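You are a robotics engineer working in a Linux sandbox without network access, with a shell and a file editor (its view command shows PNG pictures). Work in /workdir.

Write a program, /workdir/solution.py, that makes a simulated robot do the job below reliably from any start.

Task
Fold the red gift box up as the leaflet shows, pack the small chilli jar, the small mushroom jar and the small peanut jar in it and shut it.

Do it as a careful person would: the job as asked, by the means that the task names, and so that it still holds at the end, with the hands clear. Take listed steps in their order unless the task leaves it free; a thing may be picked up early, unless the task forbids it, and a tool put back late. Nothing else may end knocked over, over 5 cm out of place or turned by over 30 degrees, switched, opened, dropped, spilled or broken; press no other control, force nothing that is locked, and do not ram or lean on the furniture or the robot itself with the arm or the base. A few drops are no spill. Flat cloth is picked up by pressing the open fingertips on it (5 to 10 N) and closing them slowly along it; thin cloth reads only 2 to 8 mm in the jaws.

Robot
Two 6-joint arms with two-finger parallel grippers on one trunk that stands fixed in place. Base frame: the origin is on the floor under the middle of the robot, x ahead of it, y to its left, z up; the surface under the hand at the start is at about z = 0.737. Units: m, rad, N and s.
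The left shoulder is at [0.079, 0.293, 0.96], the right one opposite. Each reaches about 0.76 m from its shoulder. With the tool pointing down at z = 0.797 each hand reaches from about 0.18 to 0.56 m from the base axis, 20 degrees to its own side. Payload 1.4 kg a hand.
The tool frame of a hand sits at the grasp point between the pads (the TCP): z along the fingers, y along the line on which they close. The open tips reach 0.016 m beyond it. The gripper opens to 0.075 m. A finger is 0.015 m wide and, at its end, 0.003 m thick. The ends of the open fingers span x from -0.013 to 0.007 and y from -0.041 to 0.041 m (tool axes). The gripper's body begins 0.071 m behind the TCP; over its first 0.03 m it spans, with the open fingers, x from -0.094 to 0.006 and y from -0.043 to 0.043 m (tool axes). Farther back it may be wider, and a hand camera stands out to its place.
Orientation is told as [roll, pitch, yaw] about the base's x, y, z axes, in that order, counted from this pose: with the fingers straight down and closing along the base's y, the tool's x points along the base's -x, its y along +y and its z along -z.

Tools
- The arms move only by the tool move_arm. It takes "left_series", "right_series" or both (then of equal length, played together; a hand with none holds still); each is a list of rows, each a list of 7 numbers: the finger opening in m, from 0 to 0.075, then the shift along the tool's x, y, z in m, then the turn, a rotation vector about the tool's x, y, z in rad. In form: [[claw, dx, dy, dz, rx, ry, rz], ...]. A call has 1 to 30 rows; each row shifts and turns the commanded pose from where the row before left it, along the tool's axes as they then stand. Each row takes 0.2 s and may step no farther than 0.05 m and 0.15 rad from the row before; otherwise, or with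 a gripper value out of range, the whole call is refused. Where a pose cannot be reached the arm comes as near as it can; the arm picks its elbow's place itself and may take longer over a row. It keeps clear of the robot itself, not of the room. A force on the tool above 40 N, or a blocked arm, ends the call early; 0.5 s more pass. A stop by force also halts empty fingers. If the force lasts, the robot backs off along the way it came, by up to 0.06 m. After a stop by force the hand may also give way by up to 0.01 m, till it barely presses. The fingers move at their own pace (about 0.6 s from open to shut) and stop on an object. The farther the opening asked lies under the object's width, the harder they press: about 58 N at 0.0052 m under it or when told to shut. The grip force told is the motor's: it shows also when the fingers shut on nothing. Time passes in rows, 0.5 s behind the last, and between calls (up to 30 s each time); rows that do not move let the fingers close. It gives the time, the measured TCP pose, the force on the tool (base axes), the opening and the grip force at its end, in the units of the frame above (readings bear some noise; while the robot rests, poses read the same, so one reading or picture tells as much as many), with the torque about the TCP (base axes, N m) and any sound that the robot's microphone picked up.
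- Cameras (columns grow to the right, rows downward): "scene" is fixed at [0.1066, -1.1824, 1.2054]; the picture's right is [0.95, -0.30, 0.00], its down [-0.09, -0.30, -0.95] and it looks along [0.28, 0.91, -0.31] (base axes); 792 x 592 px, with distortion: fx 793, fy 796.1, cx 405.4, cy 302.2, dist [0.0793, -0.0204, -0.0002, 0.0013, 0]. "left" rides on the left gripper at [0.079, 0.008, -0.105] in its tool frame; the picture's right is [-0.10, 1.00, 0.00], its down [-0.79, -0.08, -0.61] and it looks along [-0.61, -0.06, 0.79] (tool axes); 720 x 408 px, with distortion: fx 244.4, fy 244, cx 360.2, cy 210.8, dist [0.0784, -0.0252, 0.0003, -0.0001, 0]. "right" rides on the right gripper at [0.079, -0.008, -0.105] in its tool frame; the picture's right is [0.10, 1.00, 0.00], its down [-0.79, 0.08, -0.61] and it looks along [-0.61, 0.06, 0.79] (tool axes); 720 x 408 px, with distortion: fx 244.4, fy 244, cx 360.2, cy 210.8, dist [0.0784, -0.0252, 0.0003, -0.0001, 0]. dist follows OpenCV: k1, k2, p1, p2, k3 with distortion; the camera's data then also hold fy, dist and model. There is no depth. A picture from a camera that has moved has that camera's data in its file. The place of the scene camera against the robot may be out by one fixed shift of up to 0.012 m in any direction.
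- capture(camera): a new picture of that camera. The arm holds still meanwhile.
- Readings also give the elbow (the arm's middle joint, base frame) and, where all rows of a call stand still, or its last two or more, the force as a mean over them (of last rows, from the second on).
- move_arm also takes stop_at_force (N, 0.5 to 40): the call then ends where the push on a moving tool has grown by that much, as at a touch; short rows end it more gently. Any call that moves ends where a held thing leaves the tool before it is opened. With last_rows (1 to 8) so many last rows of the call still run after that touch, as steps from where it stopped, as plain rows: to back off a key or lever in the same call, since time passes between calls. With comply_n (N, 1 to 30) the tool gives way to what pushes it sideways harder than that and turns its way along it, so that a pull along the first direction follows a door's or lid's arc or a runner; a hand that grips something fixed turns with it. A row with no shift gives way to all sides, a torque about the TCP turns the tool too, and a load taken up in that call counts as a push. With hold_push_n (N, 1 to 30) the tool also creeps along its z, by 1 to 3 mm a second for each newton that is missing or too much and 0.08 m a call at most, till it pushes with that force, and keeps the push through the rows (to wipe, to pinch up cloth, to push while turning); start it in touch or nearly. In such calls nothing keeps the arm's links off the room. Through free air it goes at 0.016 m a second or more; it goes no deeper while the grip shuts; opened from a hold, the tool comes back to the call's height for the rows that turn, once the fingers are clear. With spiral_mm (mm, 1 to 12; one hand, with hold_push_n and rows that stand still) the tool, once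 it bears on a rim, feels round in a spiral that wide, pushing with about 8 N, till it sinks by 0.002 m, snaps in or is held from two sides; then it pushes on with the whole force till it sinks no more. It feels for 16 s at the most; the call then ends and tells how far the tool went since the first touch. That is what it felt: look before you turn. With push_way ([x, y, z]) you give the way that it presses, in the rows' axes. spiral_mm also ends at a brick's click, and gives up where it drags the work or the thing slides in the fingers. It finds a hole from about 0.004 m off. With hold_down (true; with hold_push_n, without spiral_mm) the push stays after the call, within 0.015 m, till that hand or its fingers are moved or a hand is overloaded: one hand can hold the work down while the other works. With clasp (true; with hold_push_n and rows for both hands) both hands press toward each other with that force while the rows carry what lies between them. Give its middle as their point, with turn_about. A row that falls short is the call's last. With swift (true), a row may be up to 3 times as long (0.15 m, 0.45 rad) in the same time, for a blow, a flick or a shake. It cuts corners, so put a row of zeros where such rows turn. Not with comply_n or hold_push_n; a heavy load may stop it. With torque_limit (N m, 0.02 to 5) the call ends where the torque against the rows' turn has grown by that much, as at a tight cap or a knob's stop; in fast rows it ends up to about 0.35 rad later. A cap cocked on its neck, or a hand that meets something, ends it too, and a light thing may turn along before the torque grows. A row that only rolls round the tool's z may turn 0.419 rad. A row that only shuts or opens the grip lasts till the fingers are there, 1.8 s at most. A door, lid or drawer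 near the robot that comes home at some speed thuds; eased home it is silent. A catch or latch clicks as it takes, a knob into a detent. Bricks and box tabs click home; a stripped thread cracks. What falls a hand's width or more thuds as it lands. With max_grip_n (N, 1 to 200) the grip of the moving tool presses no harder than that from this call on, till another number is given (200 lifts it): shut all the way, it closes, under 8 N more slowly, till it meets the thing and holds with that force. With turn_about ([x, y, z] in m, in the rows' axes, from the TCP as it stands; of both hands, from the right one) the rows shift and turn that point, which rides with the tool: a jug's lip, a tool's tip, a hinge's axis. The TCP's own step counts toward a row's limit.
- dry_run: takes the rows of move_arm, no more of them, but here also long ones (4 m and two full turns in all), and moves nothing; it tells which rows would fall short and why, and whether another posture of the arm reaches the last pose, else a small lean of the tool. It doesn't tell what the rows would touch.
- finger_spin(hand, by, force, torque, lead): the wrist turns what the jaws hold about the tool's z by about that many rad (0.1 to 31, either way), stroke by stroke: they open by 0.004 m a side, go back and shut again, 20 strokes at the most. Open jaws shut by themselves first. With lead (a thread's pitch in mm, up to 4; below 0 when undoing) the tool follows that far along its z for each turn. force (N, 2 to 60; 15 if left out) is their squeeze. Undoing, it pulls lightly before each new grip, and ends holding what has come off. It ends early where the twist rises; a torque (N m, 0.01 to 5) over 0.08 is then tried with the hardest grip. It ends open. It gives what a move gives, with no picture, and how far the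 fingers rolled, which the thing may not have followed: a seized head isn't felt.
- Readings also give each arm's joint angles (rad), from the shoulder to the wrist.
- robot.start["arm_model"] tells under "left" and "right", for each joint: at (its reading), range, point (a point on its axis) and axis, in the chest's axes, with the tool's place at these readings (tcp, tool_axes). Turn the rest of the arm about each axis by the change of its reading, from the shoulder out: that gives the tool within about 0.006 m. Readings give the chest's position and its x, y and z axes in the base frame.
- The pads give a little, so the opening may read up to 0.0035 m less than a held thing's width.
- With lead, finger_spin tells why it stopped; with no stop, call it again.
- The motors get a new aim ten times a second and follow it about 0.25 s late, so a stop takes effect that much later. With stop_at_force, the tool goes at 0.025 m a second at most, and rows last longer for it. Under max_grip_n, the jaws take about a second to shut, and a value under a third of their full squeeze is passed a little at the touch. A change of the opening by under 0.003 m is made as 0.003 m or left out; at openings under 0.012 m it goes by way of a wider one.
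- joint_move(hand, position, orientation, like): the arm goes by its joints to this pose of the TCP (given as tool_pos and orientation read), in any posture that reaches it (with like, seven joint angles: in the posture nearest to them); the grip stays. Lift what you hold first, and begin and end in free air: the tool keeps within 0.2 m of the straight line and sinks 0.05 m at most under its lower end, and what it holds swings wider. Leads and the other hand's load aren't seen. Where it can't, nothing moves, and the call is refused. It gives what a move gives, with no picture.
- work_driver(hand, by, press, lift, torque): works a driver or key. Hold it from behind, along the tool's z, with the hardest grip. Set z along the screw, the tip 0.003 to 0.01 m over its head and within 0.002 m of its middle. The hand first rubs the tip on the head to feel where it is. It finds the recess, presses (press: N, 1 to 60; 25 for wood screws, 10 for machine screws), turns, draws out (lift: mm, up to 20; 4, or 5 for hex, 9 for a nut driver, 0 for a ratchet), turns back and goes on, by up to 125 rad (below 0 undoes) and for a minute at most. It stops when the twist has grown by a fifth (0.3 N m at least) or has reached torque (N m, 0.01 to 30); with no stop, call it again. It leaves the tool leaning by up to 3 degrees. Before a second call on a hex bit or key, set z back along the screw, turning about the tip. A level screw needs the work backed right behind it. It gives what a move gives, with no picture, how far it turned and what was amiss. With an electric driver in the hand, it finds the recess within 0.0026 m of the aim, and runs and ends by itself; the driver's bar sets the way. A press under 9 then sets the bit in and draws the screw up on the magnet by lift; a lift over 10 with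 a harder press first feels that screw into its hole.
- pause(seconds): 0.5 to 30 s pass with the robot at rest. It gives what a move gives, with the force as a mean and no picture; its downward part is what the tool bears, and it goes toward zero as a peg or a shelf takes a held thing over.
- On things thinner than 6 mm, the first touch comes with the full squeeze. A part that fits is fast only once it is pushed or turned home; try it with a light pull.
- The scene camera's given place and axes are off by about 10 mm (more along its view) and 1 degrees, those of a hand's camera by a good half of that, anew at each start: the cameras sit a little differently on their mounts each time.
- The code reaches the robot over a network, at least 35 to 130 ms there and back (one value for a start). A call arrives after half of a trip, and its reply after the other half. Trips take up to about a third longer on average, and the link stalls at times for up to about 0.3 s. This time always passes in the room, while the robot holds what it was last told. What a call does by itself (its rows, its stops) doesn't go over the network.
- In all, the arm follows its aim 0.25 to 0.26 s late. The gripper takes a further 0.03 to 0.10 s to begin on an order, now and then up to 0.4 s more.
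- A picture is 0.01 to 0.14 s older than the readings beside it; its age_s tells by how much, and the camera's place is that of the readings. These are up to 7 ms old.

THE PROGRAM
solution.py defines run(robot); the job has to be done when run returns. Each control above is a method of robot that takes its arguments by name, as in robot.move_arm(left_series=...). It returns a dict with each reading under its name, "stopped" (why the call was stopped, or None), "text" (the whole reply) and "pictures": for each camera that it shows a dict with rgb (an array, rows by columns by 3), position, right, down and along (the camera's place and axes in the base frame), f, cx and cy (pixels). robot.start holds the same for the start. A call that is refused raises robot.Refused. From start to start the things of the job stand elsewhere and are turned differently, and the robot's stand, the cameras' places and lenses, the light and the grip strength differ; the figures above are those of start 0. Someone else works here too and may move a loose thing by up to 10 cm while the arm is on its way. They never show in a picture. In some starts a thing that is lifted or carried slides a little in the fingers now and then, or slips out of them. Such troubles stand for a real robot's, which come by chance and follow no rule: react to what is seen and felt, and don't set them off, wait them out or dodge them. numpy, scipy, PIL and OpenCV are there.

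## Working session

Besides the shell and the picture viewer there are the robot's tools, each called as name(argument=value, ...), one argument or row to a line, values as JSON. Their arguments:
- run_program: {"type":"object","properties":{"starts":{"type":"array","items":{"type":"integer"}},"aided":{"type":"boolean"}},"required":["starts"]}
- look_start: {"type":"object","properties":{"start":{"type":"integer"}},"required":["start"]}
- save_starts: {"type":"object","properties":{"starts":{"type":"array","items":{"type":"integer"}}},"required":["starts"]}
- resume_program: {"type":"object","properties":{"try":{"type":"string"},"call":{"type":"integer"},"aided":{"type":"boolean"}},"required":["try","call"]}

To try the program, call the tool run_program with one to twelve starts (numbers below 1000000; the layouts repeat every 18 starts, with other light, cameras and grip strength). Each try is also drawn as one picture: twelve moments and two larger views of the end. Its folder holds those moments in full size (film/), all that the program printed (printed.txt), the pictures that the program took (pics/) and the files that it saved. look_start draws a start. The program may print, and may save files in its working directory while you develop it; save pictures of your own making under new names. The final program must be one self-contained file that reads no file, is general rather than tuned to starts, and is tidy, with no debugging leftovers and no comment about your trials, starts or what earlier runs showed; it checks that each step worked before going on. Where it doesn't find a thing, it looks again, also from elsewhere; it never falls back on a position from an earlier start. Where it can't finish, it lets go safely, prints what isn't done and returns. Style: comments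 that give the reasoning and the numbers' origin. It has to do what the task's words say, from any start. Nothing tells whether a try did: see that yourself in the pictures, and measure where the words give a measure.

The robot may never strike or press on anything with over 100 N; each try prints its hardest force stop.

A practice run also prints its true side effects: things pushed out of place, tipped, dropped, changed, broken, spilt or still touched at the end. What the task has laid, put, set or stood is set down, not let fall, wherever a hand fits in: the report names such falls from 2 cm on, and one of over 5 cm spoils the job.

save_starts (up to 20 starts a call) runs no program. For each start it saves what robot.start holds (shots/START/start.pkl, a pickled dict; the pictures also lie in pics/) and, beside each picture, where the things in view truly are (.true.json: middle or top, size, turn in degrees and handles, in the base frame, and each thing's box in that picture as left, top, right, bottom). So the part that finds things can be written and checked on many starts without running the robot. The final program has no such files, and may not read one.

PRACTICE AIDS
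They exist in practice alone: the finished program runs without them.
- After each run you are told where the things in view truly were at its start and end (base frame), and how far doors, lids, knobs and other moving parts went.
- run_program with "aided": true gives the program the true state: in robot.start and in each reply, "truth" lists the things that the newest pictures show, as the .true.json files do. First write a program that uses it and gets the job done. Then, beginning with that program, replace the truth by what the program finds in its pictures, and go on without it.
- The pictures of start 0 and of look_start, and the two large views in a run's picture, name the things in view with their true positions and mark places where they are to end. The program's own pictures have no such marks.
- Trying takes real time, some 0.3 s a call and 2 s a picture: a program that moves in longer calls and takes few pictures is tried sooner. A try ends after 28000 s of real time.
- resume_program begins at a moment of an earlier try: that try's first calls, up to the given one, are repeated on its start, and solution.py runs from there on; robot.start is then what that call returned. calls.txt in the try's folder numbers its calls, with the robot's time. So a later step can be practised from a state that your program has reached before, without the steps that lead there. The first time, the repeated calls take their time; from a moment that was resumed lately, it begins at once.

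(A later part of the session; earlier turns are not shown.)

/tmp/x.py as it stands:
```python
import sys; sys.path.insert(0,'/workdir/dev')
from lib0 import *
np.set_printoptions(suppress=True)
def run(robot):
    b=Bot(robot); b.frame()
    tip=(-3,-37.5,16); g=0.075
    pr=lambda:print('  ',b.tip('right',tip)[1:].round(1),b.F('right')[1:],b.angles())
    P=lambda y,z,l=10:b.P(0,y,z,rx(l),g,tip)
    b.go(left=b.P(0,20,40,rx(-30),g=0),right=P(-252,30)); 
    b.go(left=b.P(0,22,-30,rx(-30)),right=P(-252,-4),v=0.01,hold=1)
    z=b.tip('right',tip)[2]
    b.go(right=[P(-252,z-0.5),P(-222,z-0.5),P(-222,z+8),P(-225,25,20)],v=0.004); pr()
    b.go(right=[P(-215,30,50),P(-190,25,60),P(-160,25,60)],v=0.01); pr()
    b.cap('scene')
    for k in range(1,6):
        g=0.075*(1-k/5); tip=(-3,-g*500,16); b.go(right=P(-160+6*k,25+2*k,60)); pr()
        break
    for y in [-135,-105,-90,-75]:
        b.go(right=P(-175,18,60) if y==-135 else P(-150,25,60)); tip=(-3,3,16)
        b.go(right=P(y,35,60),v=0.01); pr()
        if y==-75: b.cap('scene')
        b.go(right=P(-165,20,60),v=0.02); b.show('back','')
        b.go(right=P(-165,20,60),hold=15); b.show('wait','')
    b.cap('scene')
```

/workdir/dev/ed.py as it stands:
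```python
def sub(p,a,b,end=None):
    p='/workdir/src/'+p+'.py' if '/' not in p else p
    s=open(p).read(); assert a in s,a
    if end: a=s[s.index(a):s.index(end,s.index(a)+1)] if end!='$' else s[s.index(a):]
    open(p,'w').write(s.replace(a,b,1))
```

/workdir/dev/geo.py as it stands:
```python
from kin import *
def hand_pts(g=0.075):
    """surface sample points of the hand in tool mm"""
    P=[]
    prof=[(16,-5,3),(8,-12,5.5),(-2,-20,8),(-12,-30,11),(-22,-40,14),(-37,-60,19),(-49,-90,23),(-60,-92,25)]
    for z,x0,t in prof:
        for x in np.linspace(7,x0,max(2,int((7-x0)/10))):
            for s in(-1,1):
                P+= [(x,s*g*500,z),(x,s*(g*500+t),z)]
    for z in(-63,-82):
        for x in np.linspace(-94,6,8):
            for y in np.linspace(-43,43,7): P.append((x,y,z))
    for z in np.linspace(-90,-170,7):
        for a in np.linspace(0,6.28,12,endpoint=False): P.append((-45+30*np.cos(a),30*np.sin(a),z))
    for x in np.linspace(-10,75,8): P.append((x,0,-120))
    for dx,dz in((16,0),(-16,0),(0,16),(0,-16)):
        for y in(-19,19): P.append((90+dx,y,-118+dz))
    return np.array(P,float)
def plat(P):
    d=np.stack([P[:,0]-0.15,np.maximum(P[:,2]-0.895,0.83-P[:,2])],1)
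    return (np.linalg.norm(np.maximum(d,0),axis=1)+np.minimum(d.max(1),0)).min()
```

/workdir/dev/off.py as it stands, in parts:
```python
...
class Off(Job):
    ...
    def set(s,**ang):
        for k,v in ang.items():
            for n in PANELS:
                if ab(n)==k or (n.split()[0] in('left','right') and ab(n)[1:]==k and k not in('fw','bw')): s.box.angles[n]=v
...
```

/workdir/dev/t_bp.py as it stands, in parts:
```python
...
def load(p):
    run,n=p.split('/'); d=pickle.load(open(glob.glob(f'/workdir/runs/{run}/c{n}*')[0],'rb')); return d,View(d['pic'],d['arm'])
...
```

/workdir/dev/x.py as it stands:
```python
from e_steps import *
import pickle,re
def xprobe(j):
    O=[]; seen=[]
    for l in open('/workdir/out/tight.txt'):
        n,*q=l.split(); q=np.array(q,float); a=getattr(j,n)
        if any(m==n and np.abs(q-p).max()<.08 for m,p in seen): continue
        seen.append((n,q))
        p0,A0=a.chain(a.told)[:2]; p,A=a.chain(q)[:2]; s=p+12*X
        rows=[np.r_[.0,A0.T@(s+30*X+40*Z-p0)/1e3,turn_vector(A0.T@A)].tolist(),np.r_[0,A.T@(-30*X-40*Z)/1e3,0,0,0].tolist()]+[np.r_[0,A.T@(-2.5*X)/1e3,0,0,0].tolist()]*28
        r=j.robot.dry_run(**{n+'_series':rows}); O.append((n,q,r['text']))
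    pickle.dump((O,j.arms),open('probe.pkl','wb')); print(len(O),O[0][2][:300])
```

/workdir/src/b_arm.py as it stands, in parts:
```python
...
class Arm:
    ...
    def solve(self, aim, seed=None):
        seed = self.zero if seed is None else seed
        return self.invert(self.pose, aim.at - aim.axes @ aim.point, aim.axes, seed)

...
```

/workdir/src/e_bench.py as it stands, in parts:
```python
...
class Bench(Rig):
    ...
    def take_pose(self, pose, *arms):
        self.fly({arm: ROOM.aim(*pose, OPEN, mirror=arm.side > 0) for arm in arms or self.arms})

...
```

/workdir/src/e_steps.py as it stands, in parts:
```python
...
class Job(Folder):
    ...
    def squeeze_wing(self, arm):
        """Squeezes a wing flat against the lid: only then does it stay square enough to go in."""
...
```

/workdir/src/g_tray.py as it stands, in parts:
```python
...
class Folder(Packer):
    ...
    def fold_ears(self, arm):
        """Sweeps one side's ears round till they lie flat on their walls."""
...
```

```bash
cd /workdir && cat dev/lg.sh && grep == runs/092_start19/log.txt | cut -c1-150 && cat dev/harness.py
```

```text
#!/bin/bash
# lg.sh RUN from to [exclude-regex]
awk -v a=$2 -v b=$3 '{n=$1+0; if(n>0) c=n; if(c>=a&&c<=b) print}' /workdir/runs/$1*/log.txt | grep -Ev "${4:-^$}" | cut -c1-${5:-150}
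15 == move the jars aside t=49/11
41 == move the jars aside t=103/63
55 == move the jars aside t=121/80
69 == lay the blank straight t=144/99
103 == raise the back wall t=204/135
141 == crease the back wall t=307/194 bw=34 rbe=28 box(1,0,0,-0,0)
160 == fold the front wall t=355/224 bw=49 l=3 low=0 row=0 rwt=1 rlw=1 box(1,-0,0,0,0)
234 == fold the right ears in t=549/329 fw=69 bw=44 lfe=-1 rfe=9 box(0,-0,0,-0,0)
265 == fold the left ears in t=623/377 fw=64 bw=28 rfe=88 rbe=88
296 == fold the right wall t=692/424 fw=61 bw=26 lfe=88 lbe=89
378 == fold the right wall t=934/534 fw=77 bw=46 lfe=81 row=40 box(1,1,0,0,0)
412 == fold the right wall t=997/569 bw=48 l=4 box(2,-0,0,0,0)
452 == fold the right wall t=1108/619 bw=48 l=4 row=44 rlw=1 box(0,2,0,-0,0)
460 == fold the right wall t=1133/638
SNAP={}; LOUD=['$^']; OPT=dict(fix=True,stop=None,fails=2)
import re,sys,pickle,time,traceback,os; sys.path[:0]=['/workdir/src','/workdir/dev']
from e_steps import *
import common,x
np.set_printoptions(suppress=True,precision=1,linewidth=200)
def ab(n): return ''.join(w[0] for w in n.split())
def log(*o,loud=False):
    print(*o,file=open('log.txt','a'))
    if loud: print(*o)
fm=lambda v,d=0:','.join(f'{x:.{d}f}' for x in v)
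class Stop(Exception): pass
class Spy:
    """wraps the robot: counts calls, keeps truth, saves pictures"""
    def __init__(s,r): s.r=r; s.start=r.start; s.n=0; s.T={}; s.new={}; s.upd(r.start); s.job=None; s.tag=''; s.t=0
    def upd(s,r):
        s.new={t['name'].replace('tuck ',''):dict(t,n=s.n) for t in r.get('truth',[])} or s.new; s.T.update(s.new)
    def __getattr__(s,k):
        f=getattr(s.r,k)
        if k=='Refused': return f
        def g(**kw):
            try: r=f(**kw)
            except s.r.Refused as e: log('    ## refused',k,e); raise
            s.n+=1; s.upd(r)
            if 'time_s' in r: s.t=r['time_s']
            if 'left_grip_force' in r: s.last=r
            for l in r['text'].split('\n'):
                if re.search('sound|heard|click|thud',l): log('    ##',l[:100])
            if r.get('stopped'): log('    ##',s.n,k,r.get('time_s'),r.get('stopped')[:110])
            if k=='capture':
                c=kw['camera']; j=s.job; a=getattr(j,c,None)
                pickle.dump(dict(pic=r['pictures'][c],T=s.T,cam=c,arm=a,box=j.box),open(f'c{s.n:03d}_{c}_{s.tag}.pkl','wb'))
            return r
        return g
class Dev(Job):
    def snap(s,*cs):
        for c in cs: s.robot.capture(camera=c)
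    def lockears(s): s.box.lock({n:89. for n in PANELS if 'ear' in n}); s.track({'lid':5})
    def loud(s,r): LOUD[0]=r
    def opt(s,**k): OPT.update(k)
    def snapat(s,**k): SNAP.update(k)
    def rawbox(s,since=None):
        T={k:v for k,v in s.robot.T.items() if v.get('n',0)>=(s.robot.n if since is None else since) and (k=='red gift box' or k[13:] in('back wall','front wall','left outer wall','right outer wall'))}
        if 'red gift box' not in T: return None
        x,y,th,z=common.boxpose(T)
        if len(T)<3: th=np.radians(T['red gift box']['yaw']+90)
        return Box(x*1e3,y*1e3,z*1e3,np.degrees(th))
    def mine(s,p): return s.gauge[1].world(s.gauge[0].own(p))
    def truebox(s,since=None):
        t=s.rawbox(since)
        return t and hasattr(s,'gauge') and Box(*s.mine(t.origin),t.yaw+s.gauge[1].yaw-s.gauge[0].yaw)
    def survey(s,p):
        v=super().survey(p); t=s.rawbox(s.robot.n-1)
        if t: s.gauge=(t,deepcopy(s.box)); log('gauge',s.box.origin-t.origin,round(s.box.yaw-t.yaw,1))
        return v
    def seek_jars(s,*a):
        super().seek_jars(*a); s.jarerr()
    def jarerr(s):
        if hasattr(s,'gauge'): log('jars',*[f"{n[0]}({fm(p[:2])})e({fm((p-s.mine(np.array(s.robot.T[f'small {n} jar']['centre'])*1e3))[:2])})" for n,p in s.jars.items()])
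    def track(s,expected=(),*arms):
        n0=s.robot.n; b0=deepcopy(s.box); t0=time.process_time(); bad=''
        if len(arms)==1 and s.robot.T: s.look(s.other(arms[0]))
        try: super().track(expected,*arms)
        except Failed:
            bad='LOST'
            if not (s.robot.T and OPT['fix']): raise
        finally:
            t=s.truebox(n0+1)
            if t:
                for n in PANELS:
                    v=s.robot.T.get('red gift box '+n,{}); t.angles[n]=v['now'] if v.get('n',0)>n0 else None
            pickle.dump(dict(n=range(n0+1,s.robot.n+1),box=b0,loose=dict(expected),arms=[a.name for a in arms or s.arms],true=t,got=s.box,tag=s.robot.tag),open(f't{s.robot.n:03d}.pkl','wb'))
        b=s.box; o=[f'{s.robot.n} track{bad} ({fm([*b.origin[:2],b.yaw])})']
        if t:
            e=np.r_[(b.origin-t.origin)[:2],b.yaw-t.yaw]; o.append(f'e({fm(e,1)})')
            if OPT['fix'] and (bad or np.abs(e*(1,1,2)).max()>3.5): b.origin[:2]=t.origin[:2]; b.yaw=t.yaw; o.append('FIX')
        for n in PANELS:
            tr=t.angles[n] if t else None
            if n not in b.locked and (b.angles[n] or tr and abs(tr)>5):
                o.append(f'{ab(n)}={b.angles[n]:.0f}'+('' if tr is None else f'/{tr:.0f}'))
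                if tr is not None and OPT['fix'] and abs(b.angles[n]-tr)>4: b.angles[n]=tr; o[-1]+='!'
        log(*o,'%.1fs'%(time.process_time()-t0))

    def note(s,tag,full=False):
        if not s.box: return
        o=[f'{s.robot.n} {tag}']; last=s.__dict__.setdefault('_l',{})
        for a in s.arms:
            if last.get(a.name) is not a.aim and not tag.startswith('==') or tag.startswith('fail'): o.append(f'{a.name[0].upper()}e({fm((a.where()-a.aim.at)@s.box.axes)})F({fm(a.force()@s.box.axes)})')
            last[a.name]=a.aim
        for n in PANELS:
            v=s.robot.T.get('red gift box '+n,{}).get('now',0)
            if abs(v-last.get(n,0))>1.5 or (full and abs(v-last.get(n+'!',0))>1.5):
                o.append(f'{ab(n)}={v:.0f}'); last[n]=v
                if full: last[n+'!']=v
        t=s.truebox()
        if t:
            d=np.r_[s.box.own(t.origin),t.yaw-s.box.yaw,s.robot.T['red gift box']['tilt']]
            if np.abs(d-last.get('box',0)).max()>1.5: o.append(f'box({fm(d)})'); last['box']=d
        log(*o,loud=re.match(LOUD[0],tag) or tag.startswith('fail'))
        for k,cs in SNAP.items():
            if re.match(k,tag): s.snap(*cs.split())
    def save(s,tag):
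        s.saved=s.robot.n,s.robot.T
        for v in [v for r in s.rounds for v,_ in r]+s.overview: v.__dict__.pop('colours',0)
        pickle.dump({k:v for k,v in s.__dict__.items() if k!='robot'},open(f's{s.robot.n}.pkl','wb')); s.note(f'== {tag} t={time.time()-T0[0]:.0f}/{s.robot.t:.0f}',True)
    def next_step(s):
        d=super().next_step(); s.save(d and d[0])
        if not d: log('DONE',s.robot.n,round(time.time()-T0[0]),loud=True); return d
        s.robot.tag=d[0].replace(' the ',' ').replace(' ','-')
        if OPT['stop'] and re.search(OPT['stop'],d[0]): raise Stop(d[0])
        return d
    def recover(s,attempt=0):
        e=sys.exc_info(); s.note('fail '+str(e[1])[:150]+' '+' '.join(f'{f.name}:{f.lineno}' for f in traceback.extract_tb(e[2])[1:5]),True); s.snap('scene'); OPT['fails']-=1
        if OPT['fails']<0: raise Stop('fails')
        super().recover(attempt)
T0=[0]
def play(robot,steps,state=None):
    spy=Spy(robot); T0[0]=time.time()
    if state: j=Dev.__new__(Dev); j.__dict__=pickle.load(open('/workdir/runs/'+state,'rb')); spy.n,T=j.saved; spy.T={**T,**spy.T}; j.robot=spy
    else: j=Dev(spy)
    spy.job=j
    if not hasattr(j,'bent'): j.bent=Counter({'front wall':137,'back wall':110,'lid':8})
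    try:
        for st in steps.split():
            spy.tag=st.split('(')[0]; eval(('x.'+st+'(j)' if st[0]=='x' else 'j.'+st+('' if '(' in st else '()')),{'j':j,'L':j.left,'R':j.right,**globals()})
            if not st.startswith(('snap','loud','opt','work')): j.save('after '+st)
    except Stop as e: log('stopped before',e,spy.n,round(time.time()-T0[0]),loud=True)
    except Exception: log(repr(sys.exc_info()[1])[:400],[(f.name,f.lineno) for f in traceback.extract_tb(sys.exc_info()[2])][2:],loud=True); j.note('fail',True); j.snap('scene')
```

```bash
cd /workdir && cat chk.sh all.sh && sed -n 1,200p dev/off.py
```

```text
#!/bin/bash
python3 /workdir/dev/off.py "$@" | sed -E 's/ [LR]:[lr](fe|be|ow|wt|iw)\/f[-+0-9]*=-?[0-9]+//g' | grep -E '=|FAIL'
#!/bin/bash
# all steps offline; $1 = grep pattern, $2 = shift of X
D=${2:-0}
(python3 dev/off.py "raise_back" X=$((285+D)) &
python3 dev/off.py "flip_back" X=$((316+D)) bw=33 rbe=26; wait
python3 dev/off.py "raise_front" X=$((${FX:-420}+D)) bw=43 rbe=25 &
python3 dev/off.py "fold_ears(R)" X=$((385+D)) fw=69 bw=43 rbe=25 rfe=9; wait
python3 dev/off.py "fold_ears(L)" X=$((385+D)) fw=62 bw=33 rbe=89 rfe=89 &
python3 dev/off.py "right_side left_side" X=$((385+D)) fw=61 bw=35 be=89 fe=89; wait
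python3 dev/off.py "pack pack pack crease_wings squeeze_wing(L) squeeze_wing(R) crease_flap tuck" X=$((390+D)) fw=89 bw=89 be=89 fe=89 ow=90 wt=90 iw=90 ) 2>&1 | grep -oE "^[a-z_]+:[0-9]+|^FAILED.*|^[A-Za-z]*Error.*| [^ ]*($1)[^ ]*" | tr -d '\n' | sed -E 's/([a-z_]+:[0-9]+|FAILED|Error)/\n\1/g' | grep -E "=|FAIL|Error"
"""offline path check: off('steps',X,**angles)"""
from chk import *
import chk,traceback,x,os
from e_steps import *
_G2={n:g[(np.round(g[:,0]-g[:,0].min())%6==0)&(np.round(g[:,1]-g[:,1].min())%6==0)] for n,g in chk._G.items()}
for n,p in PANELS.items():
    c=np.vstack([p.corners,p.corners[:1]]); e=np.vstack([np.linspace(a,b,int(np.linalg.norm(a-b)/3)+2) for a,b in zip(c[:-1],c[1:])]); _G2[n]=np.vstack([_G2[n],np.c_[e,np.full(len(e),1.5)]])
def leaf(P): return 640-0.15*np.abs(P[:,1])+0.3*(P[:,2]-740)-P[:,0]
LOW=[]; STEP=['']
class Off(Job):
    near=-1.0; far=5; loud=False
    def __init__(s,X,ang):
        s.left,s.right=s.arms=[Arm(chk._st,'left'),Arm(chk._st,'right')]; s.box=Box(X,0,740,0); s.heard=''; s.doubted=np.zeros(3); s.bent=Counter(); s.rounds=[0,0]; s.flat_x=X; s.overview=[]; s.jars={n:vec(*p,740) for n,p in dict(chilli=(612,275),mushroom=(612,188),peanut=(385,-405)).items()}
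        import f_jars; f_jars.find_jar=lambda v,n,*a:s.jars[n]; f_jars.is_bare=lambda v,p:p[1]<s.edge; s.edge=300
        s.set(**ang); s.quiet=True; s.rest(); s.quiet=False
    def set(s,**ang):
        for k,v in ang.items():
            for n in PANELS:
                if ab(n)==k or (n.split()[0] in('left','right') and ab(n)[1:]==k and k not in('fw','bw')): s.box.angles[n]=v
    def settle(s,*a,**k): return 0
    def track(s,e=(),*a): s.box.angles.update(e); return 0
    def look(s,*a): return [0]
    def shows_in_place(s,v): return True
    def check_hold(s,a): a.width=45
    def pinch(s,*arms): s.move({arm: replace(arm.aim, grip=0) for arm in arms})
    def seat_side(s,a): s.set(**{a.name[0]+k:90 for k in('ow','wt','iw')}); s.heard='click'; super().seat_side(a)
    def snap(s,*a,**k): pass
    def sync(s): pass
    def note(s,tag): print('  .',tag) if s.loud else 0
    def move(s,aims,step=30,straight=True,wait=0,**o):
        P={}
        for arm,w in aims.items():
            P[arm]=[]
            for aim in w if isinstance(w,list) else [w]:
                b=arm.aim; arm.trim=np.zeros(6); arm.told=arm.goal; st=arm.stretch; arm.stretch=lambda f:np.zeros(6)
                try: path=arm.plan(aim,8 if straight else 20,straight)
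                finally: del arm.stretch
                lead=arm.stretch(aim.load+(0 if aim.press is None else aim.press)); rest=s.box.angles
                for n,v in b.folds.items(): rest[n]=max(rest[n],.57*(v-14))
                for i,(q,g) in enumerate(path):
                    k=(i+1)/len(path); P[arm].append((q,g,q+k*lead,{n:(1-k)*b.folds.get(n,rest[n])+k*aim.folds.get(n,rest[n]) for n in {*b.folds,*aim.folds}}))
                arm.q=arm.motors=arm.goal; arm.grip=arm.width=aim.grip
        if s.quiet: return
        W={}
        def put(k,d,lim):
            if d<lim and d<W.get(k[0],(99,))[0]: W[k[0]]=d,k[1]
        N=max(map(len,P.values()))
        for i in range(N):
            now={a:P[a][min(int(i*len(P[a])/N+.999),len(P[a])-1)] if a in P else (a.goal,a.grip,a.goal+a.stretch(a.aim.load+(0 if a.aim.press is None else a.aim.press)),a.aim.folds) for a in s.arms}
            ang={}; [ang.update({n:max(v,s.box.angles[n]-3) if 'wall' in n and 'inner' not in n or 'ear' in n else v for n,v in v[3].items()}) for v in now.values()]; C=[];K=[]
            Ws={n:s.box.world(_G2[n]@Q.T+sh) for n in PANELS for Q,sh in [s.box.folded(n,ang)]}
            put(('LEAF','flap'),leaf(Ws['flap']).min(),15)
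            for arm,(q,g,qc,_) in now.items():
                h=arm.name[0].upper(); Pt,r,t=cloud(arm,q,g); LOW.append((STEP[0],np.c_[Pt,r][Pt[:,2]-r<740+52])); C.append((Pt,r,t)); K.append(cloud(arm,qc,g)); p,A=arm.pose(q)[:2]
                m=np.degrees(np.minimum(np.minimum(q,qc)-arm.limits[0],arm.limits[1]-np.maximum(q,qc))); put((h+':J',m.argmin()+1),m.min(),3)
                for PP in (Pt,K[-1][0]):
                    d=np.stack([PP[:,0]-150,np.maximum(PP[:,2]-895,780-PP[:,2])],1); d=np.linalg.norm(np.maximum(d,0),axis=1)+np.minimum(d.max(1),0)-r; put((h+':plat',t[d.argmin()]),d.min(),45)
                if d.min()<50 and i==N-1 and arm in P and os.environ.get('REC'): print(arm.name,*qc,file=open('/workdir/out/tight.txt','a'))
                d=np.where(Pt[:,2]<1040,leaf(Pt)-r,99); put((h+':LEAF',t[d.argmin()]),d.min(),15)
                d=np.where(t=='tip',3,0)+Pt[:,2]-r-740; put((h+':table',t[d.argmin()]),d.min(),2)
                for n,Wn in Ws.items():
                    if np.linalg.norm(Wn.mean(0)-p)>330: continue
                    T=(Wn-p)@A; d,k=sdf(T,g); j=d.argmin(); d,k=d[j],k[j]
                    if k=='fin': k='f%s%.0f'%('+-'[int(T[j,1]<0)] if g>5 else '',16-T[j,2])
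                    big=r>0; dd=np.linalg.norm(Pt[big][:,None]-Wn[::3],axis=2).min(1)-r[big]
                    if dd.min()<d: d,k=dd.min(),t[big][dd.argmin()]
                    if g<1 and k[0]=='f' and abs(T[j,1])<2.5 and abs(s.box.axes@s.box.folded(n,ang)[0][:,2]@A[:,1])>.99: continue
                    put((h+':'+ab(n),k),d-1.5,s.near if k[0]=='f' and k[1]!='o' and (arm.aim.load.any() and n in arm.aim.folds or arm.aim.press is not None) else s.far)
            for nm,((Pa,r,t),(Q,u,v)) in (('arms',C),('cmd',K)):
                d=np.linalg.norm(Pa[::2,None]-Q[::2],axis=2)-r[::2,None]-u[::2]; a,b=np.unravel_index(d.argmin(),d.shape); put((nm,t[2*a]+'/'+v[2*b]),d.min(),45 if r[2*a]+u[2*b]>0 else 25)
        fr=[f for f in traceback.extract_stack() if f.filename.endswith(('steps.py','x.py')) or '/src/f_' in f.filename or '/src/g_' in f.filename or f.name in('slide','off','<module>')][-1]
        old=getattr(s,'old',{}); s.old={k:round(v[0]) for k,v in W.items()}; W={k:v for k,v in W.items() if old.get(k)!=round(v[0])}
        if W: print(f'{fr.name}:{fr.lineno}',{ab(n):round(v) for a in aims for n,v in a.aim.folds.items()} or '',*[f'{k}/{w}={d:.0f}' for k,(d,w) in W.items()])
def clear(box,arm,aim,skip=()):
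    """smallest margin of one pose, and what sets it"""
    q,e=arm.solve(aim)
    if e>1: return -99,'reach'
    Pt,r,t=cloud(arm,q,aim.grip); p,A=arm.pose(q)[:2]; m=np.degrees(np.minimum(q-arm.limits[0],arm.limits[1]-q)); o=[(m.min()*2,'J%d'%(m.argmin()+1))]
    d=np.stack([Pt[:,0]-150,np.maximum(Pt[:,2]-895,780-Pt[:,2])],1); d=np.linalg.norm(np.maximum(d,0),axis=1)+np.minimum(d.max(1),0)-r; o.append((d.min()-15,'pl'))
    o.append(((leaf(Pt)-r).min(),'LF')); d=np.where(t=='tip',99,Pt[:,2]-r-740); o.append((d.min(),'T'+t[d.argmin()][:2]))
    for n in PANELS:
        if ab(n) in skip: continue
        Q,sh=box.folded(n,aim.folds); Wn=box.world(_G2[n]@Q.T+sh); d,k=sdf((Wn-p)@A,aim.grip); big=r>0
        o.append((min(d.min(),(np.linalg.norm(Pt[big][:,None]-Wn[::3],axis=2).min(1)-r[big]).min())-1.5,ab(n)))
    return min(o)
def apart(aL,aR):
    (Pa,r,t),(Q,u,v)=[cloud(a,a.solve(m)[0],m.grip) for a,m in((L,aL),(R,aR))]
    return (np.linalg.norm(Pa[::2,None]-Q[::2],axis=2)-r[::2,None]-u[::2]).min()
def off(steps,X=410,loud=False,far=5,**ang):
    Off.far=far
    j=Off(X,ang); j.loud=loud
    for st in steps.split():
        j.quiet=st[0]=='_'; st=st.lstrip('_'); STEP[0]=st
        try: eval('x.'+st+'(j)' if st[0]=='x' else 'j.'+st+('' if '(' in st else '()'),{'j':j,**globals(),'L':j.left,'R':j.right})
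        except Failed as e: print('FAILED',st,e,[f.lineno for f in traceback.extract_tb(e.__traceback__) if 'src' in f.filename]); break
    return j
if __name__=='__main__': off(sys.argv[1],**eval('dict(%s)'%','.join(sys.argv[2:])))
```

```bash
cd /workdir && dev/lg.sh 092_start19 296 380 '^$' 170; echo; dev/lg.sh 092_start28 250 400 '^$' 170 | grep -E "raise|roll|seat|==|click" 
```

```text
296 track (388,-3,-0) e(-1.3,0.1,-0.1) fw=61 bw=35 l=2 lfe=91/88 lbe=91/89 1.3s
296 == fold the right wall t=692/424 fw=61 bw=26 lfe=88 lbe=89
302 pinch 2.0 Re(1,-0,-0)F(-1,-1,-2) bw=35
307 drawn Re(-0,0,1)F(-0,-0,-0) bw=86 box(1,1,0,-1,1)
309 track (387,-3,-1) e(-1.6,-1.3,0.0) fw=61/61 bw=85/86 l=4/3 0.6s
315 drawn Le(-2,-2,-1)F(3,0,-14) fw=58
317 drawn Le(-2,-0,2)F(5,-1,-15)
318 eased Le(0,0,1)F(1,-0,-7)
322 backed Le(1,-1,3)F(-2,1,-7)
323 pinch 2.1 Le(1,-1,3)F(-1,1,-8) lfe=91 lbe=90
328 track (388,-0,-2) e(0.5,1.3,-0.4) fw=89/88 bw=86/87 l=3/3 0.6s
332 down Le(0,-1,0)F(-1,0,-17) Re(1,-0,0)F(-0,0,-5) fw=88 box(-1,-1,0,0,0)
333 push Re(0,-3,0)F(-0,6,-3)
334 pry 7 Re(1,-0,1)F(-0,5,1) row=3
335 pry 18 Re(0,-0,3)F(-0,5,-1) rwt=8 riw=8
336 pry 68 Re(-1,7,-3)F(0,2,-0) row=8 rwt=53 riw=13
340 track (389,-1,-2) e(1.3,0.7,-0.5) fw=89/88 bw=86/87 l=3/3 rwt=21 0.7s
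343 raise Re(1,3,4)F(-0,-1,1) row=1 rwt=24 riw=1
344 raise Re(2,2,-1)F(-1,-1,1) row=12 rwt=33 riw=4
345 raise Re(1,-3,-1)F(-1,1,0) row=32 rwt=38
346 raise Re(-0,0,0)F(-0,0,0) row=55 rwt=44 riw=8
347 raise Re(-1,-1,-1)F(1,1,-2) row=75 rwt=46
348 roll 55.4 54.6 Re(-1,2,1)F(-0,-1,-1) row=88 rwt=61 riw=11
349 roll 58.0 57.5 Re(7,1,26)F(8,8,-17) rfe=90 rbe=90 row=90 rwt=64 box(2,2,0,2,0)
350 roll 49.7 49.6 Re(15,5,38)F(13,10,-26) rwt=75 box(5,3,0,4,0)
351 roll 41.7 41.6 Re(16,9,39)F(10,4,-21) rwt=90
352 roll 39.0 38.9 Re(17,12,40)F(9,2,-20) lfe=89 row=88 rwt=98 riw=14
353 roll 19.5 Re(17,11,49)F(14,2,-28)
354 seat shut 0.0 Re(36,18,43)F(3,4,-17) lfe=86 lbe=88 row=90 rwt=83 riw=6 box(16,8,0,9,0)
355 seat 0.0 Re(43,21,43)F(-0,3,-29) rwt=99 riw=8
356 seat open Re(42,26,44)F(2,3,-31)
358 seat shut 0.0 Re(32,27,39)F(1,0,-12) row=86 rwt=93 riw=17
359 seat 0.0 Re(-5,24,-2)F(2,-6,-20) row=89 rwt=98 riw=63 box(7,-4,0,5,0)
360 seat open Re(-7,30,-1)F(3,-7,-20)
362 seat shut 0.0 Re(2,14,4)F(-0,-4,1) riw=59 box(5,-12,0,4,1)
363 seat 0.0 Re(-5,15,-3)F(2,-3,-23) riw=63 box(2,-13,0,3,0)
364 seat open Re(-7,23,-1)F(4,-4,-25)
369 fail the tabs of the right wall did not click home right_side:384 fold_side:359 seat_side:343 Le(0,-8,-0)F(0,2,-18) Re(2,1,-0)F(-0,-1,0) fw=88 bw=86 lfe=86 rfe=88 rbe
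378 track (381,-11,-4) e(-1.2,-0.6,-0.1) fw=82 bw=44 l=5 row=40/40 rwt=28/49 riw=51/30 rlw=1/1 2.8s
378 == fold the right wall t=934/534 fw=77 bw=46 lfe=81 row=40 box(1,1,0,0,0)

271 == fold the right wall t=689/409 bw=31 lfe=89 lbe=89
320 raise Re(-2,-1,3)F(0,2,-1) row=0 rwt=20 riw=3
321 raise Re(-0,2,-1)F(1,2,-0) row=13 rwt=30 riw=6
322 raise Re(-0,-1,-1)F(1,2,-1) row=35 rwt=34
323 raise Re(-0,1,1)F(1,2,-2) row=60 rwt=36 riw=9
324 raise Re(0,-0,-1)F(0,1,-0) row=81
325 roll 55.4 55.5 Re(-1,-3,0)F(2,2,-4) rfe=90 row=90 rwt=54 riw=13
326 roll 58.0 58.1 Re(-0,-3,-1)F(1,1,-4) rwt=88
327 roll 49.7 49.4 Re(2,-2,4)F(2,1,-4) rwt=99 riw=24
328 roll 41.7 40.7 Re(4,-0,5)F(0,1,-2) riw=43
329 roll 39.0 37.6 Re(4,0,5)F(0,1,-3) riw=56
333 roll 17.9 Re(9,2,10)F(1,1,-5) rwt=69 riw=106 box(3,-1,0,1,1)
334 seat shut 8.7 Re(-2,-1,1)F(2,1,-2) riw=111
335 seat 9.1 Re(-4,3,4)F(5,1,-27) rwt=78 riw=102
    ## heard: click, click
336 seat open Re(-3,5,4)F(5,0,-26) rwt=88 riw=92
343 == fold the left wall t=904/508 fw=86 bw=87 lfe=89 rfe=90 row=90 rwt=89 riw=92 box(0,2,0,-0,0)
360 raise Le(0,-0,4)F(-0,-1,-0) low=1 lwt=23 liw=3 box(-0,4,0,-0,0)
361 raise Le(1,-2,-2)F(-0,-1,1) low=13 lwt=31 liw=6
362 raise Le(-0,1,-1)F(0,-2,-1) low=36 lwt=34
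363 raise Le(-1,-0,1)F(1,-3,-2) low=61 lwt=37 liw=8
364 raise Le(1,0,0)F(0,-1,-1) low=82
365 roll 55.4 55.5 Le(0,3,1)F(1,-2,-3) low=90 lwt=55 liw=13
366 roll 58.0 58.1 Le(1,3,-1)F(1,-2,-4) lwt=87
367 roll 49.7 49.4 Le(2,3,3)F(1,-1,-4) lwt=99 liw=23
368 roll 41.7 41.8 Le(2,3,4)F(0,-1,-2) liw=42
369 roll 39.0 39.1 Le(3,2,4)F(0,-1,-3) liw=55
373 roll 18.2 Le(7,-1,10)F(1,-1,-6) lfe=91 lbe=92 lwt=70 liw=105 box(2,4,0,-1,0)
374 seat shut 8.7 Le(-2,3,2)F(2,-1,-3) lbe=90 lwt=73 liw=107
375 seat 8.7 Le(-5,-2,4)F(5,-1,-27)
    ## heard: click, click
376 seat open Le(-6,-2,1)F(4,-0,-24) lfe=90 lwt=92 liw=87
378 seat 8.7 Le(-5,-0,1)F(3,-0,-18) Re(-6,7,3)F(4,-2,-27) box(4,3,0,-1,0)
379 seat open Re(-6,7,3)F(5,-1,-27) rwt=91 riw=89
391 == pack the jars t=1069/577 fw=89 bw=89 low=90 lwt=91 liw=88 riw=89 box(-1,-1,0,0,0)
```

```bash
cd /workdir
cat dev/ed.py; sed -n 1,30p dev/chk.py | cut -c1-220; cat > dev/errs.py <<'E'
import sys,glob,pickle,re; sys.path[:0]=['/workdir/src','/workdir/dev']
from e_steps import *
np.set_printoptions(suppress=True,precision=3,linewidth=200)
E={}
for d in sorted(glob.glob('/workdir/runs/0[89]*')+glob.glob('/workdir/runs/07[89]*')+glob.glob('/workdir/runs/1*')):
    fs=sorted(glob.glob(d+'/s[0-9]*.pkl'),key=lambda f:int(re.findall(r's(\d+).pkl',f)[0]))
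    if not fs: continue
    try: s=pickle.load(open(fs[-1],'rb'))
    except Exception as e: continue
    E[d.split('start')[1]]=(s['left'].errors,s['right'].errors,s['box'].origin[2] if s['box'] else 740)
pickle.dump(E,open('/workdir/dev/errs.pkl','wb'))
A=np.array([e for v in E.values() for e in v[:2]]); print(list(E)); print(A.std(0)[:12]); print(np.abs(A).max(0)[:12]); print([round(v[2]) for v in E.values()])
E
python3 dev/errs.py
```

```text
def sub(p,a,b,end=None):
    p='/workdir/src/'+p+'.py' if '/' not in p else p
    s=open(p).read(); assert a in s,a
    if end: a=s[s.index(a):s.index(end,s.index(a)+1)] if end!='$' else s[s.index(a):]
    open(p,'w').write(s.replace(a,b,1))
import sys; sys.path[:0]=['/workdir/src','/workdir/dev']
from d_see import *
import common
from geo import hand_pts
from scipy.spatial import cKDTree
np.set_printoptions(suppress=True,precision=1,linewidth=200)
_st=common.start(12); L,R=Arm(_st,'left'),Arm(_st,'right')
def ab(n): return ''.join(w[0] for w in n.split())
def cloud(arm,q,g):
    p,A,P,ln=arm.pose(q); H=hand_pts(g/1000); pts=[p+H@A.T]; rad=[np.zeros(len(H))]; tag=[np.where(H[:,2]>5,'tip',np.where(H[:,2]>-61,'fin',np.where(H[:,2]>-85,'rail',np.where(H[:,0]>-12,'cam','cyl'))))]
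    for a,b,r,t in((p+A@[-45,0,-166],P[4]-25*ln[4],37,'j5'),(p+A@[-45,0,-166],P[3],36,'wrist'),(P[3],P[2],40,'fore')):
        pts.append(np.linspace(a,b,8)); rad.append(np.full(8,r)); tag.append([t]*8)
    return np.vstack(pts),np.concatenate(rad),np.concatenate(tag)
_G={}
for n,p in PANELS.items():
    lo,hi=p.corners.min(0),p.corners.max(0); g=np.stack(np.meshgrid(np.arange(lo[0],hi[0]+1,3),np.arange(lo[1],hi[1]+1,3)),-1).reshape(-1,2); g=g[inside(p.corners,g,.5)]; _G[n]=np.c_[g,np.full(len(g),1.5)]
def sdf(T,g):
    """signed distance (approx) of tool-frame points to the hand, and part names"""
    x,y,z=T[:,0],np.abs(T[:,1]),T[:,2]
    def bx(*d): d=np.stack(d,1); return np.linalg.norm(np.maximum(d,0),axis=1)+np.minimum(d.max(1),0)
    zs=[-63,-49,-37,-22,-2,16]; x0=np.interp(z,zs,[-92,-90,-60,-40,-20,-5]); t=np.interp(z,zs,[25,23,19,14,8,3])
    D=np.stack([bx(x-7,(x0-x)*.7,g/2-y,(y-g/2-t)*.95,z-16,-63-z),bx(x-6,-94-x,y-43,z+63,-82-z),bx(np.hypot(x+45,y)-30,z+82,-175-z),bx(x-101,-15-x,y-np.where(x>72,19,10),np.abs(z+119)-np.where(x>72,15,5))],1)
    return D.min(1),np.array(['fin','rail','cyl','cam'])[D.argmin(1)]
def check(box,aims,tag='',near=8,**ang):
    for k,v in ang.items():
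        for n in PANELS:
            if ab(n)==k or (n.split()[0] in('left','right') and ab(n)[1:]==k and k not in('fw','bw')): box.angles[n]=v
    out=[tag]; C={}; K={}
    for arm,aim in aims.items():
        q,e=arm.solve(aim); arm.goal=q; arm.aim=aim; qc=q+arm.stretch(aim.load+(0 if aim.press is None else aim.press))
['0', '12', '5', '2', '1', '10', '17', '3', '19', '27', '28', '29', '34', '35']
[0.006 0.004 0.006 0.045 0.019 0.048 4.828 2.031 0.991 0.004 0.006 0.002]
[0.013 0.013 0.012 0.11  0.039 0.097 7.706 3.626 1.919 0.012 0.02  0.004]
[736, 736, 733, 742, 747, 747, 741, 741, 747, 740, 747, 734, 748, 740]
```

```bash
cd /workdir && cat > dev/reach.py <<'E'
"""IK misses of all steps under random arm errors and box places"""
import sys; sys.path.insert(0,'/workdir/dev')
from off import *
from collections import defaultdict
M=defaultdict(list)
class Q(Off):
    def move(s,aims,step=30,straight=True,wait=0,**o):
        for arm,w in aims.items():
            for i,aim in enumerate(w if isinstance(w,list) else [w]):
                q,e=arm.solve(aim,arm.goal if straight else None)
                if e>1.5:
                    fr=[f for f in traceback.extract_stack() if '/src/' in f.filename and 'b_arm' not in f.filename]
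                    m=np.minimum(q-arm.limits[0],arm.limits[1]-q)
                    M[' '.join(f'{f.name}:{f.lineno}' for f in fr[-2:])].append((round(e),arm.name[0],'J%d'%(m.argmin()+1) if m.min()<.03 else 'far',tuple(np.round(aim.at).astype(int).tolist()),s.info))
                arm.goal=arm.told=arm.q=arm.motors=q; arm.aim=aim; arm.grip=arm.width=aim.grip
    def slide(s,x,*a,**k): pass
    def follow(s,paths,most=6,step=12): s.move(paths)
SETS=[("raise_back",285,27,6,{}),("flip_back",316,12,4,dict(bw=33,rbe=26)),("raise_front",428,20,4,dict(bw=43,rbe=25)),
("fold_ears(R)",385,25,8,dict(fw=69,bw=43,rbe=25,rfe=9)),("fold_ears(L)",385,25,8,dict(fw=62,bw=33,rbe=89,rfe=89)),
("right_side left_side",385,14,5,dict(fw=61,bw=35,be=89,fe=89)),
("pack pack pack crease_wings squeeze_wing(L) squeeze_wing(R) crease_flap lidrand tuck",395,LX:=30,8,dict(fw=89,bw=89,be=89,fe=89,ow=90,wt=90,iw=90)),
("views",300,0,0,{})]
rng=np.random.default_rng(1)
Q.lidrand=lambda s:s.set(l=rng.uniform(-8,2),f=rng.uniform(42,55))
Q.views=lambda s:[s.take_pose(p) for p in OVERVIEWS+HIGH_VIEWS+LOW_VIEWS+MORE_VIEWS]
N=int(sys.argv[2]) if len(sys.argv)>2 else 30
for steps,X0,dx,dyaw,ang in SETS:
    if len(sys.argv)>1 and sys.argv[1] not in steps: continue
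    for k in range(N):
        j=Q(X0,ang); j.box.origin+=rng.uniform(-1,1,3)*(dx,dx*.6,8); j.box.yaw=rng.uniform(-1,1)*dyaw
        for a in j.arms: a.errors[:9]=rng.uniform(-1,1,9)*(.013,.013,.013,.12,.05,.11,8,4,2)
        j.info=tuple(np.round([*j.box.origin[:2],j.box.yaw]).astype(int).tolist())
        for st in steps.split():
            try: eval('j.'+st+('' if '(' in st else '()'),{'j':j,'L':j.left,'R':j.right})
            except Failed as e: M['FAIL '+st+' '+str(e)].append((0,j.info))
for k,v in M.items(): print(k,len(v),sum(x[0]>8 for x in v),max(v))
E
time python3 dev/reach.py
```

```text
raise_back:96 lift_by_ear:86 3 1 (16, 'r', 'J3', (303, -118, 777), (263, 3, -3))
raise_front:153 flip_front:169 2 1 (26, 'r', 'J4', (399, -156, 804), (435, -9, 3))
fold_ears:208 hop:82 1 1 (88, 'l', 'J4', (525, 170, 833), (409, 10, -6))
fold_ears:208 hop:83 1 1 (28, 'l', 'far', (525, 170, 739), (409, 10, -6))
crease_flap:106 4 4 (64, 'r', 'J6', (462, -82, 952), (404, -17, 8))
crease_flap:95 4 4 (105, 'r', 'J4', (476, -80, 962), (404, -17, 8))
tuck:124 1 1 (17, 'r', 'far', (471, 28, 981), (408, 10, 6))
take_pose:34 16 11 (23, 'r', 'J4', (280, -300, 890), (300, 0, 0))
real	0m18.860s
user	0m19.014s
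sys	0m0.044s
```

```bash
cd /workdir && python3 - <<'E'
import sys; sys.path.insert(0,'dev')
from ed import sub
sub('b_arm','''            step = jacobian.T @ np.linalg.solve(jacobian @ jacobian.T + 10 * np.eye(6), miss)
            step *= min(1, 0.4 / np.abs(step).max())
            q = np.clip(q + step, self.limits[0] + margin, self.limits[1] - margin)
''','''            for _ in range(2):  # the second time without the joints that are at their ends
                step = jacobian.T @ np.linalg.solve(jacobian @ jacobian.T + damping * np.eye(6), miss)
                jacobian[:, (q <= low) & (step < 0) | (q >= high) & (step > 0)] = 0
            q = np.clip(q + step * min(1, 0.4 / np.abs(step).max()), low, high)
''')
sub('b_arm','''        for _ in range(40):
            now, now''','''        low, high = self.limits[0] + margin, self.limits[1] - margin
        for damping in [10] * 25 + [1000] * 15:  # an arm at full stretch needs the stronger one
            now, now''')
E
time python3 dev/reach.py "" 60; python3 - <<'E'
import sys; sys.path.insert(0,'/workdir/dev')
from chk import *
print(np.degrees(R.limits), np.degrees(R.zero))
E
```

```text
raise_back:96 lift_by_ear:86 2 0 (7, 'r', 'J3', (303, -118, 777), (263, 3, -3))
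raise_front:153 flip_front:169 4 1 (9, 'r', 'J4', (409, -140, 813), (445, 7, 3))
fold_ears:208 hop:82 4 1 (10, 'l', 'J4', (516, 170, 843), (396, 13, -8))
fold_ears:208 hop:83 2 0 (6, 'l', 'far', (516, 170, 749), (396, 13, -8))
crease_flap:95 6 1 (10, 'r', 'J4', (465, -66, 968), (394, -2, 7))
crease_flap:106 8 0 (8, 'r', 'J6', (424, -78, 946), (368, -11, 6))
tuck:124 2 0 (3, 'r', 'far', (485, 19, 979), (423, 9, -2))
take_pose:34 30 11 (14, 'l', 'J4', (280, 300, 890), (300, 0, 0))
[[-148.  -88.    2.  -88.    2. -118.]
 [ 173.  118.  175.   88.  178.  118.]] [42.  13.1 84.3 82.6 90.  42. ]/workdir/src/b_arm.py:117: RuntimeWarning: divide by zero encountered in scalar divide
  q = np.clip(q + step * min(1, 0.4 / np.abs(step).max()), low, high)

real	0m38.320s
user	0m38.481s
sys	0m0.032s
```

```bash
cd /workdir && python3 - <<'E'
import sys; sys.path.insert(0,'dev')
from ed import sub
sub('b_arm','q = np.clip(q + step * min(1, 0.4 / np.abs(step).max()), low, high)','q = np.clip(q + step / max(1, np.abs(step).max() / 0.4), low, high)')
sub('b_arm','if miss > 12:','if miss > 25:  # with less, a joint at its end only leans the hand a little')
E
grep == runs/092_start29/log.txt | cut -c1-120; awk '/== fold the front wall/{p=1} /== fold the right ears/{p=0} p' runs/092_start29/log.txt | cut -c1-200; for s in 28 29; do awk '/== tuck/{p=1} p' runs/092_start$s/log.txt | cut -c1-170; done;  awk '/== tuck|== shut/{p=1} p' runs/081_start3/log.txt | cut -c1-170
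```

```text
15 == move the jars aside t=52/12
29 == move the jars aside t=87/49
44 == lay the blank straight t=109/67
98 == raise the back wall t=214/125 box(0,0,0,0,0)
136 == crease the back wall t=323/185 bw=33 rbe=30 box(1,-1,0,-0,0)
155 == fold the front wall t=369/214 bw=49 l=4 low=0 row=0 rwt=1 rlw=1 box(2,-1,0,-0,0)
210 == fold the front wall t=513/296 fw=32 rfe=30
261 == fold the right ears in t=663/367 fw=70 lfe=-1 rfe=9 box(1,-0,0,-0,0)
292 == fold the left ears in t=729/413 fw=63 bw=34 rfe=88 rbe=89
323 == fold the right wall t=798/461 fw=61 bw=31 lfe=89 lbe=88
405 == fold the left wall t=1029/568 fw=86 bw=86 lfe=89 lbe=88 row=90 rwt=87 riw=93 box(-0,1,0,-0,1)
455 == pack the jars t=1208/644 fw=89 bw=89 low=90 lwt=90 liw=89 rwt=91 riw=88
473 == pack the jars t=1242/670
492 == pack the jars t=1279/697
510 == bend the wings t=1310/722
521 == fold the left wing in t=1362/746 llw=48 rlw=48 box(0,0,0,0,0)
542 == fold the right wing in t=1442/783 l=3 llw=90
563 == fold the flap t=1508/814 rlw=89 box(-1,0,0,-0,0)
587 == tuck the flap in t=1601/854 bw=89 l=-4 f=50
626 == None t=1681/904 bw=91 l=91 f=89 box(-2,0,0,-0,0)
155 == fold the front wall t=369/214 bw=49 l=4 low=0 row=0 rwt=1 rlw=1 box(2,-1,0,-0,0)
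164 slid Le(-2,1,-1)F(3,-0,-8) Re(3,-0,0)F(3,0,-7) box(-3,-2,0,1,0)
168 track (417,-1,1) e(-0.3,0.9,0.2) bw=43 l=3 rbe=26/29 0.8s
175 down Le(-2,-2,2)F(0,0,-24) Re(0,-0,0)F(0,0,-4) bw=44 box(0,-1,0,-0,0)
176 push Re(0,-3,1)F(-0,6,-3)
177 pry 7 Re(0,-0,-0)F(-0,5,1) rfe=7
178 pry 18 Re(0,-0,1)F(-0,5,1) rfe=19
179 pry 60 Re(-0,3,1)F(0,3,-2) rfe=64
183 track (415,-2,1) e(-1.6,0.1,0.1) bw=44/44 l=2/3 rfe=28/29 rbe=26 0.7s
188 pinch 2.3 Re(-2,-0,1)F(1,2,-2) rfe=36 box(2,-0,0,-0,0)
191 lift 10 Le(0,1,-0)F(-0,-1,-1) Re(3,3,2)F(0,1,-2) fw=9 rfe=44 box(6,4,0,0,0)
192 lift 34 Re(8,1,5)F(-1,1,-2) fw=31 rfe=47 box(9,6,0,1,1)
193 lift 58 Re(0,5,4)F(-1,-1,-1) fw=58 box(-1,7,0,1,0)
197 lifted rfe=45 box(-4,5,0,2,0)
199 track (410,4,3) e(-1.0,0.3,0.2) fw=57/58 bw=44/44 l=4 rfe=48/45 rbe=26/29 0.8s
200 fail the left hand does not reach [322.  87. 770.] raise_front:153 flip_front:164 hop:83 fly:324 Le(-0,3,-1)F(3,-5,-4) Re(-1,1,5)F(-0,1,-6) fw=58 bw=44 rfe=45 box(1,-0,0,-0,0)
210 track (423,7,7) e(-1.7,-0.5,0.3) fw=31 bw=43 l=4 rfe=27/30 rbe=26/29 2.2s
210 == fold the front wall t=513/296 fw=32 rfe=30
219 slid Le(2,2,-1)F(4,-1,-9) Re(-18,-2,1)F(0,-1,-8)
223 track (421,1,-1) e(-1.4,0.2,0.1) fw=31 bw=41 l=5 rfe=28/29 rbe=26/29 1.0s
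228 pinch 2.3 Le(0,1,-2)F(-0,-0,0) Re(-1,1,2)F(1,1,-1) rfe=36
230 lift 10 Le(0,1,-2)F(-0,-0,0) Re(-0,1,2)F(0,1,-2) rfe=44 box(4,1,0,-0,0)
231 lift 34 Re(1,1,2)F(0,1,-2) rfe=48
232 lift 58 Re(2,2,4)F(0,-0,-1) fw=57
236 lifted rfe=46
238 track (423,3,-1) e(-1.5,1.2,0.0) fw=58/57 bw=41/43 l=5 rfe=49/46 rbe=25/29 0.8s
243 pinch 2.7 Le(0,-0,-0)F(-0,0,-0) box(1,-1,0,-0,0)
245 alone Re(-12,-7,-19)F(0,-0,0) rfe=30
247 front 80 Le(19,-3,13)F(-3,2,0) Re(-0,1,-2)F(-0,-1,1) fw=67 box(23,-4,1,-1,6)
248 front 100 Le(1,-3,5)F(-3,2,-0) fw=97 box(2,-3,0,-0,2)
249 front 120 Le(-4,-4,8)F(-3,2,-1) fw=117 low=2 rfe=16 riw=2 box(-2,-5,0,1,3)
250 front 137 Le(-5,-2,4)F(-2,2,-0) fw=136 lfe=-2 rfe=-1 box(-5,-3,0,0,1)
254 set lfe=-4 rfe=-3 box(-2,-1,0,-0,0)
261 track (386,1,1) e(-1.5,0.3,0.4) fw=69 bw=41 l=5 rfe=8/9 rbe=27/29 1.4s
520 == tuck the flap in t=1469/784 bw=89 l=-6 f=50
522 fail the right hand does not reach [458.  15. 964.] tuck:124 follow:316 move:252 plan:174 Le(-2,-1,-2)F(0,1,2) Re(-7,-9,-43)F(-2,-2,27) f=55
531 track (410,4,0) e(1.1,1.2,0.6) l=-0/-3 f=48/50 0.6s
531 == tuck the flap in t=1491/802 l=-3 f=50
535 tuck Re(7,0,4)F(0,0,-4) bw=91 l=38 f=88
537 track (410,1,-0) e(0.4,-1.9,0.2) l=41/38 f=88/88 0.5s
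541 tuck Le(-2,0,-1)F(0,0,-14) Re(-1,1,2)F(2,-0,-4) l=46 f=97 box(-2,2,0,-0,0)
544 tuck Re(-2,-0,-0)F(4,-0,-3) l=52 f=111
545 tuck Re(3,-1,-2)F(4,-0,-3) f=121
550 tuck Re(9,3,4)F(-2,-0,-2) l=49 f=127 box(-4,2,0,-0,0)
555 tuck Re(4,4,3)F(-3,0,-5) l=62 f=124
560 tuck Re(5,3,4)F(-4,-0,-8) l=68
561 tuck Re(1,1,3)F(0,0,-1) l=63 f=104
563 tuck Re(6,3,6)F(-1,-0,-2) box(-35,-2,0,4,0)
564 tuck Re(-3,1,-0)F(-1,-0,-13) l=91 f=89 box(-39,-5,0,4,0)
568 track (375,-4,4) e(1.4,-0.1,0.5) l=89/91 f=97/89 1.0s
568 == None t=1572/849 bw=91 l=91 f=89 box(-1,0,0,-0,0)
DONE 568 1572
587 == tuck the flap in t=1601/854 bw=89 l=-4 f=50
591 tuck Re(10,-1,7)F(1,1,-4) bw=91 l=39 f=86 box(-0,-1,0,-1,0)
593 track (405,5,1) e(0.9,-0.4,0.8) l=43/39 f=83/86 0.4s
597 tuck Le(1,-1,-0)F(-1,1,-14) Re(-1,-2,2)F(3,0,-3) l=50 f=93 box(-0,1,0,-1,0)
602 tuck Re(-1,-3,-2)F(4,1,-2) l=56 f=112 box(2,1,0,0,0)
603 tuck Re(3,-2,0)F(4,1,-3) l=58 f=120
608 tuck Re(12,5,7)F(-2,-1,-1) l=47 f=125 box(-1,-0,0,1,0)
613 tuck Re(4,6,3)F(-3,-2,-4) l=63 f=121
618 tuck Re(3,3,3)F(-5,-4,-4) l=73 f=118 box(-3,-2,0,0,0)
619 tuck Re(1,-0,1)F(-0,-0,1) l=85 f=94 box(-7,-10,0,0,0)
621 tuck Re(-0,0,-1)F(-0,0,1)
622 tuck Re(-2,-1,-1)F(-0,-0,-10) l=91 f=89
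626 track (407,-5,2) e(2.0,-0.3,0.2) l=89/91 f=84/89 0.8s
626 == None t=1681/904 bw=91 l=91 f=89 box(-2,0,0,-0,0)
DONE 626 1681
607 == shut the lid t=1360/852 bw=89 l=-5 f=50
611 tuck Re(8,-1,5)F(1,1,-5) bw=91 l=42 f=82
613 track (379,6,2) e(1.0,-0.2,-0.2) l=45/42 f=80/81 0.3s
622 tuck Le(3,1,3)F(-0,-0,-14) Re(1,-5,-1)F(5,2,-2) l=57 f=111 box(2,0,0,0,0)
623 tuck Re(13,3,4)F(4,1,-3) l=52 f=123
624 tuck Re(25,11,10)F(2,0,-2) l=41 f=127
625 tuck Re(26,13,16)F(0,-0,-3) l=44
626 tuck Re(14,-1,5)F(-1,0,-7) l=29 f=112
627 tuck Re(19,3,23)F(0,2,-14) l=31 f=122
628 tuck Re(16,4,21)F(1,2,-21)
632 track (389,-8,2) e(1.4,-0.5,0.0) l=26/25 f=64/65 0.6s
632 == shut the lid t=1422/886 bw=89 l=25 f=65 box(-1,1,0,-0,0)
636 tuck Re(3,0,2)F(1,0,-3) l=41 f=84
638 track (389,-10,2) e(1.4,-2.2,-0.1) l=41/41 f=86/84 0.3s
647 tuck Le(-1,-2,2)F(0,0,-14) Re(2,0,1)F(1,-0,-2) l=51 f=107 box(2,2,0,-0,0)
648 tuck Re(4,0,5)F(1,-0,-3) l=55
649 tuck Re(7,1,5)F(1,0,-4) l=60 f=114
650 tuck Re(7,2,7)F(1,1,-6) l=66 f=116
651 tuck Re(3,0,-4)F(-1,-0,-6) bw=91 l=72 f=102
652 tuck Re(-0,1,-1)F(0,-0,-8) l=91 f=89
653 tuck Re(-1,3,-1)F(0,-0,-16)
657 track (394,-9,3) e(1.2,-0.9,-0.3) l=89/91 f=86/89 0.5s
657 == None t=1474/918 bw=91 l=91 f=89 box(-1,1,0,0,0)
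DONE 657 1474
```

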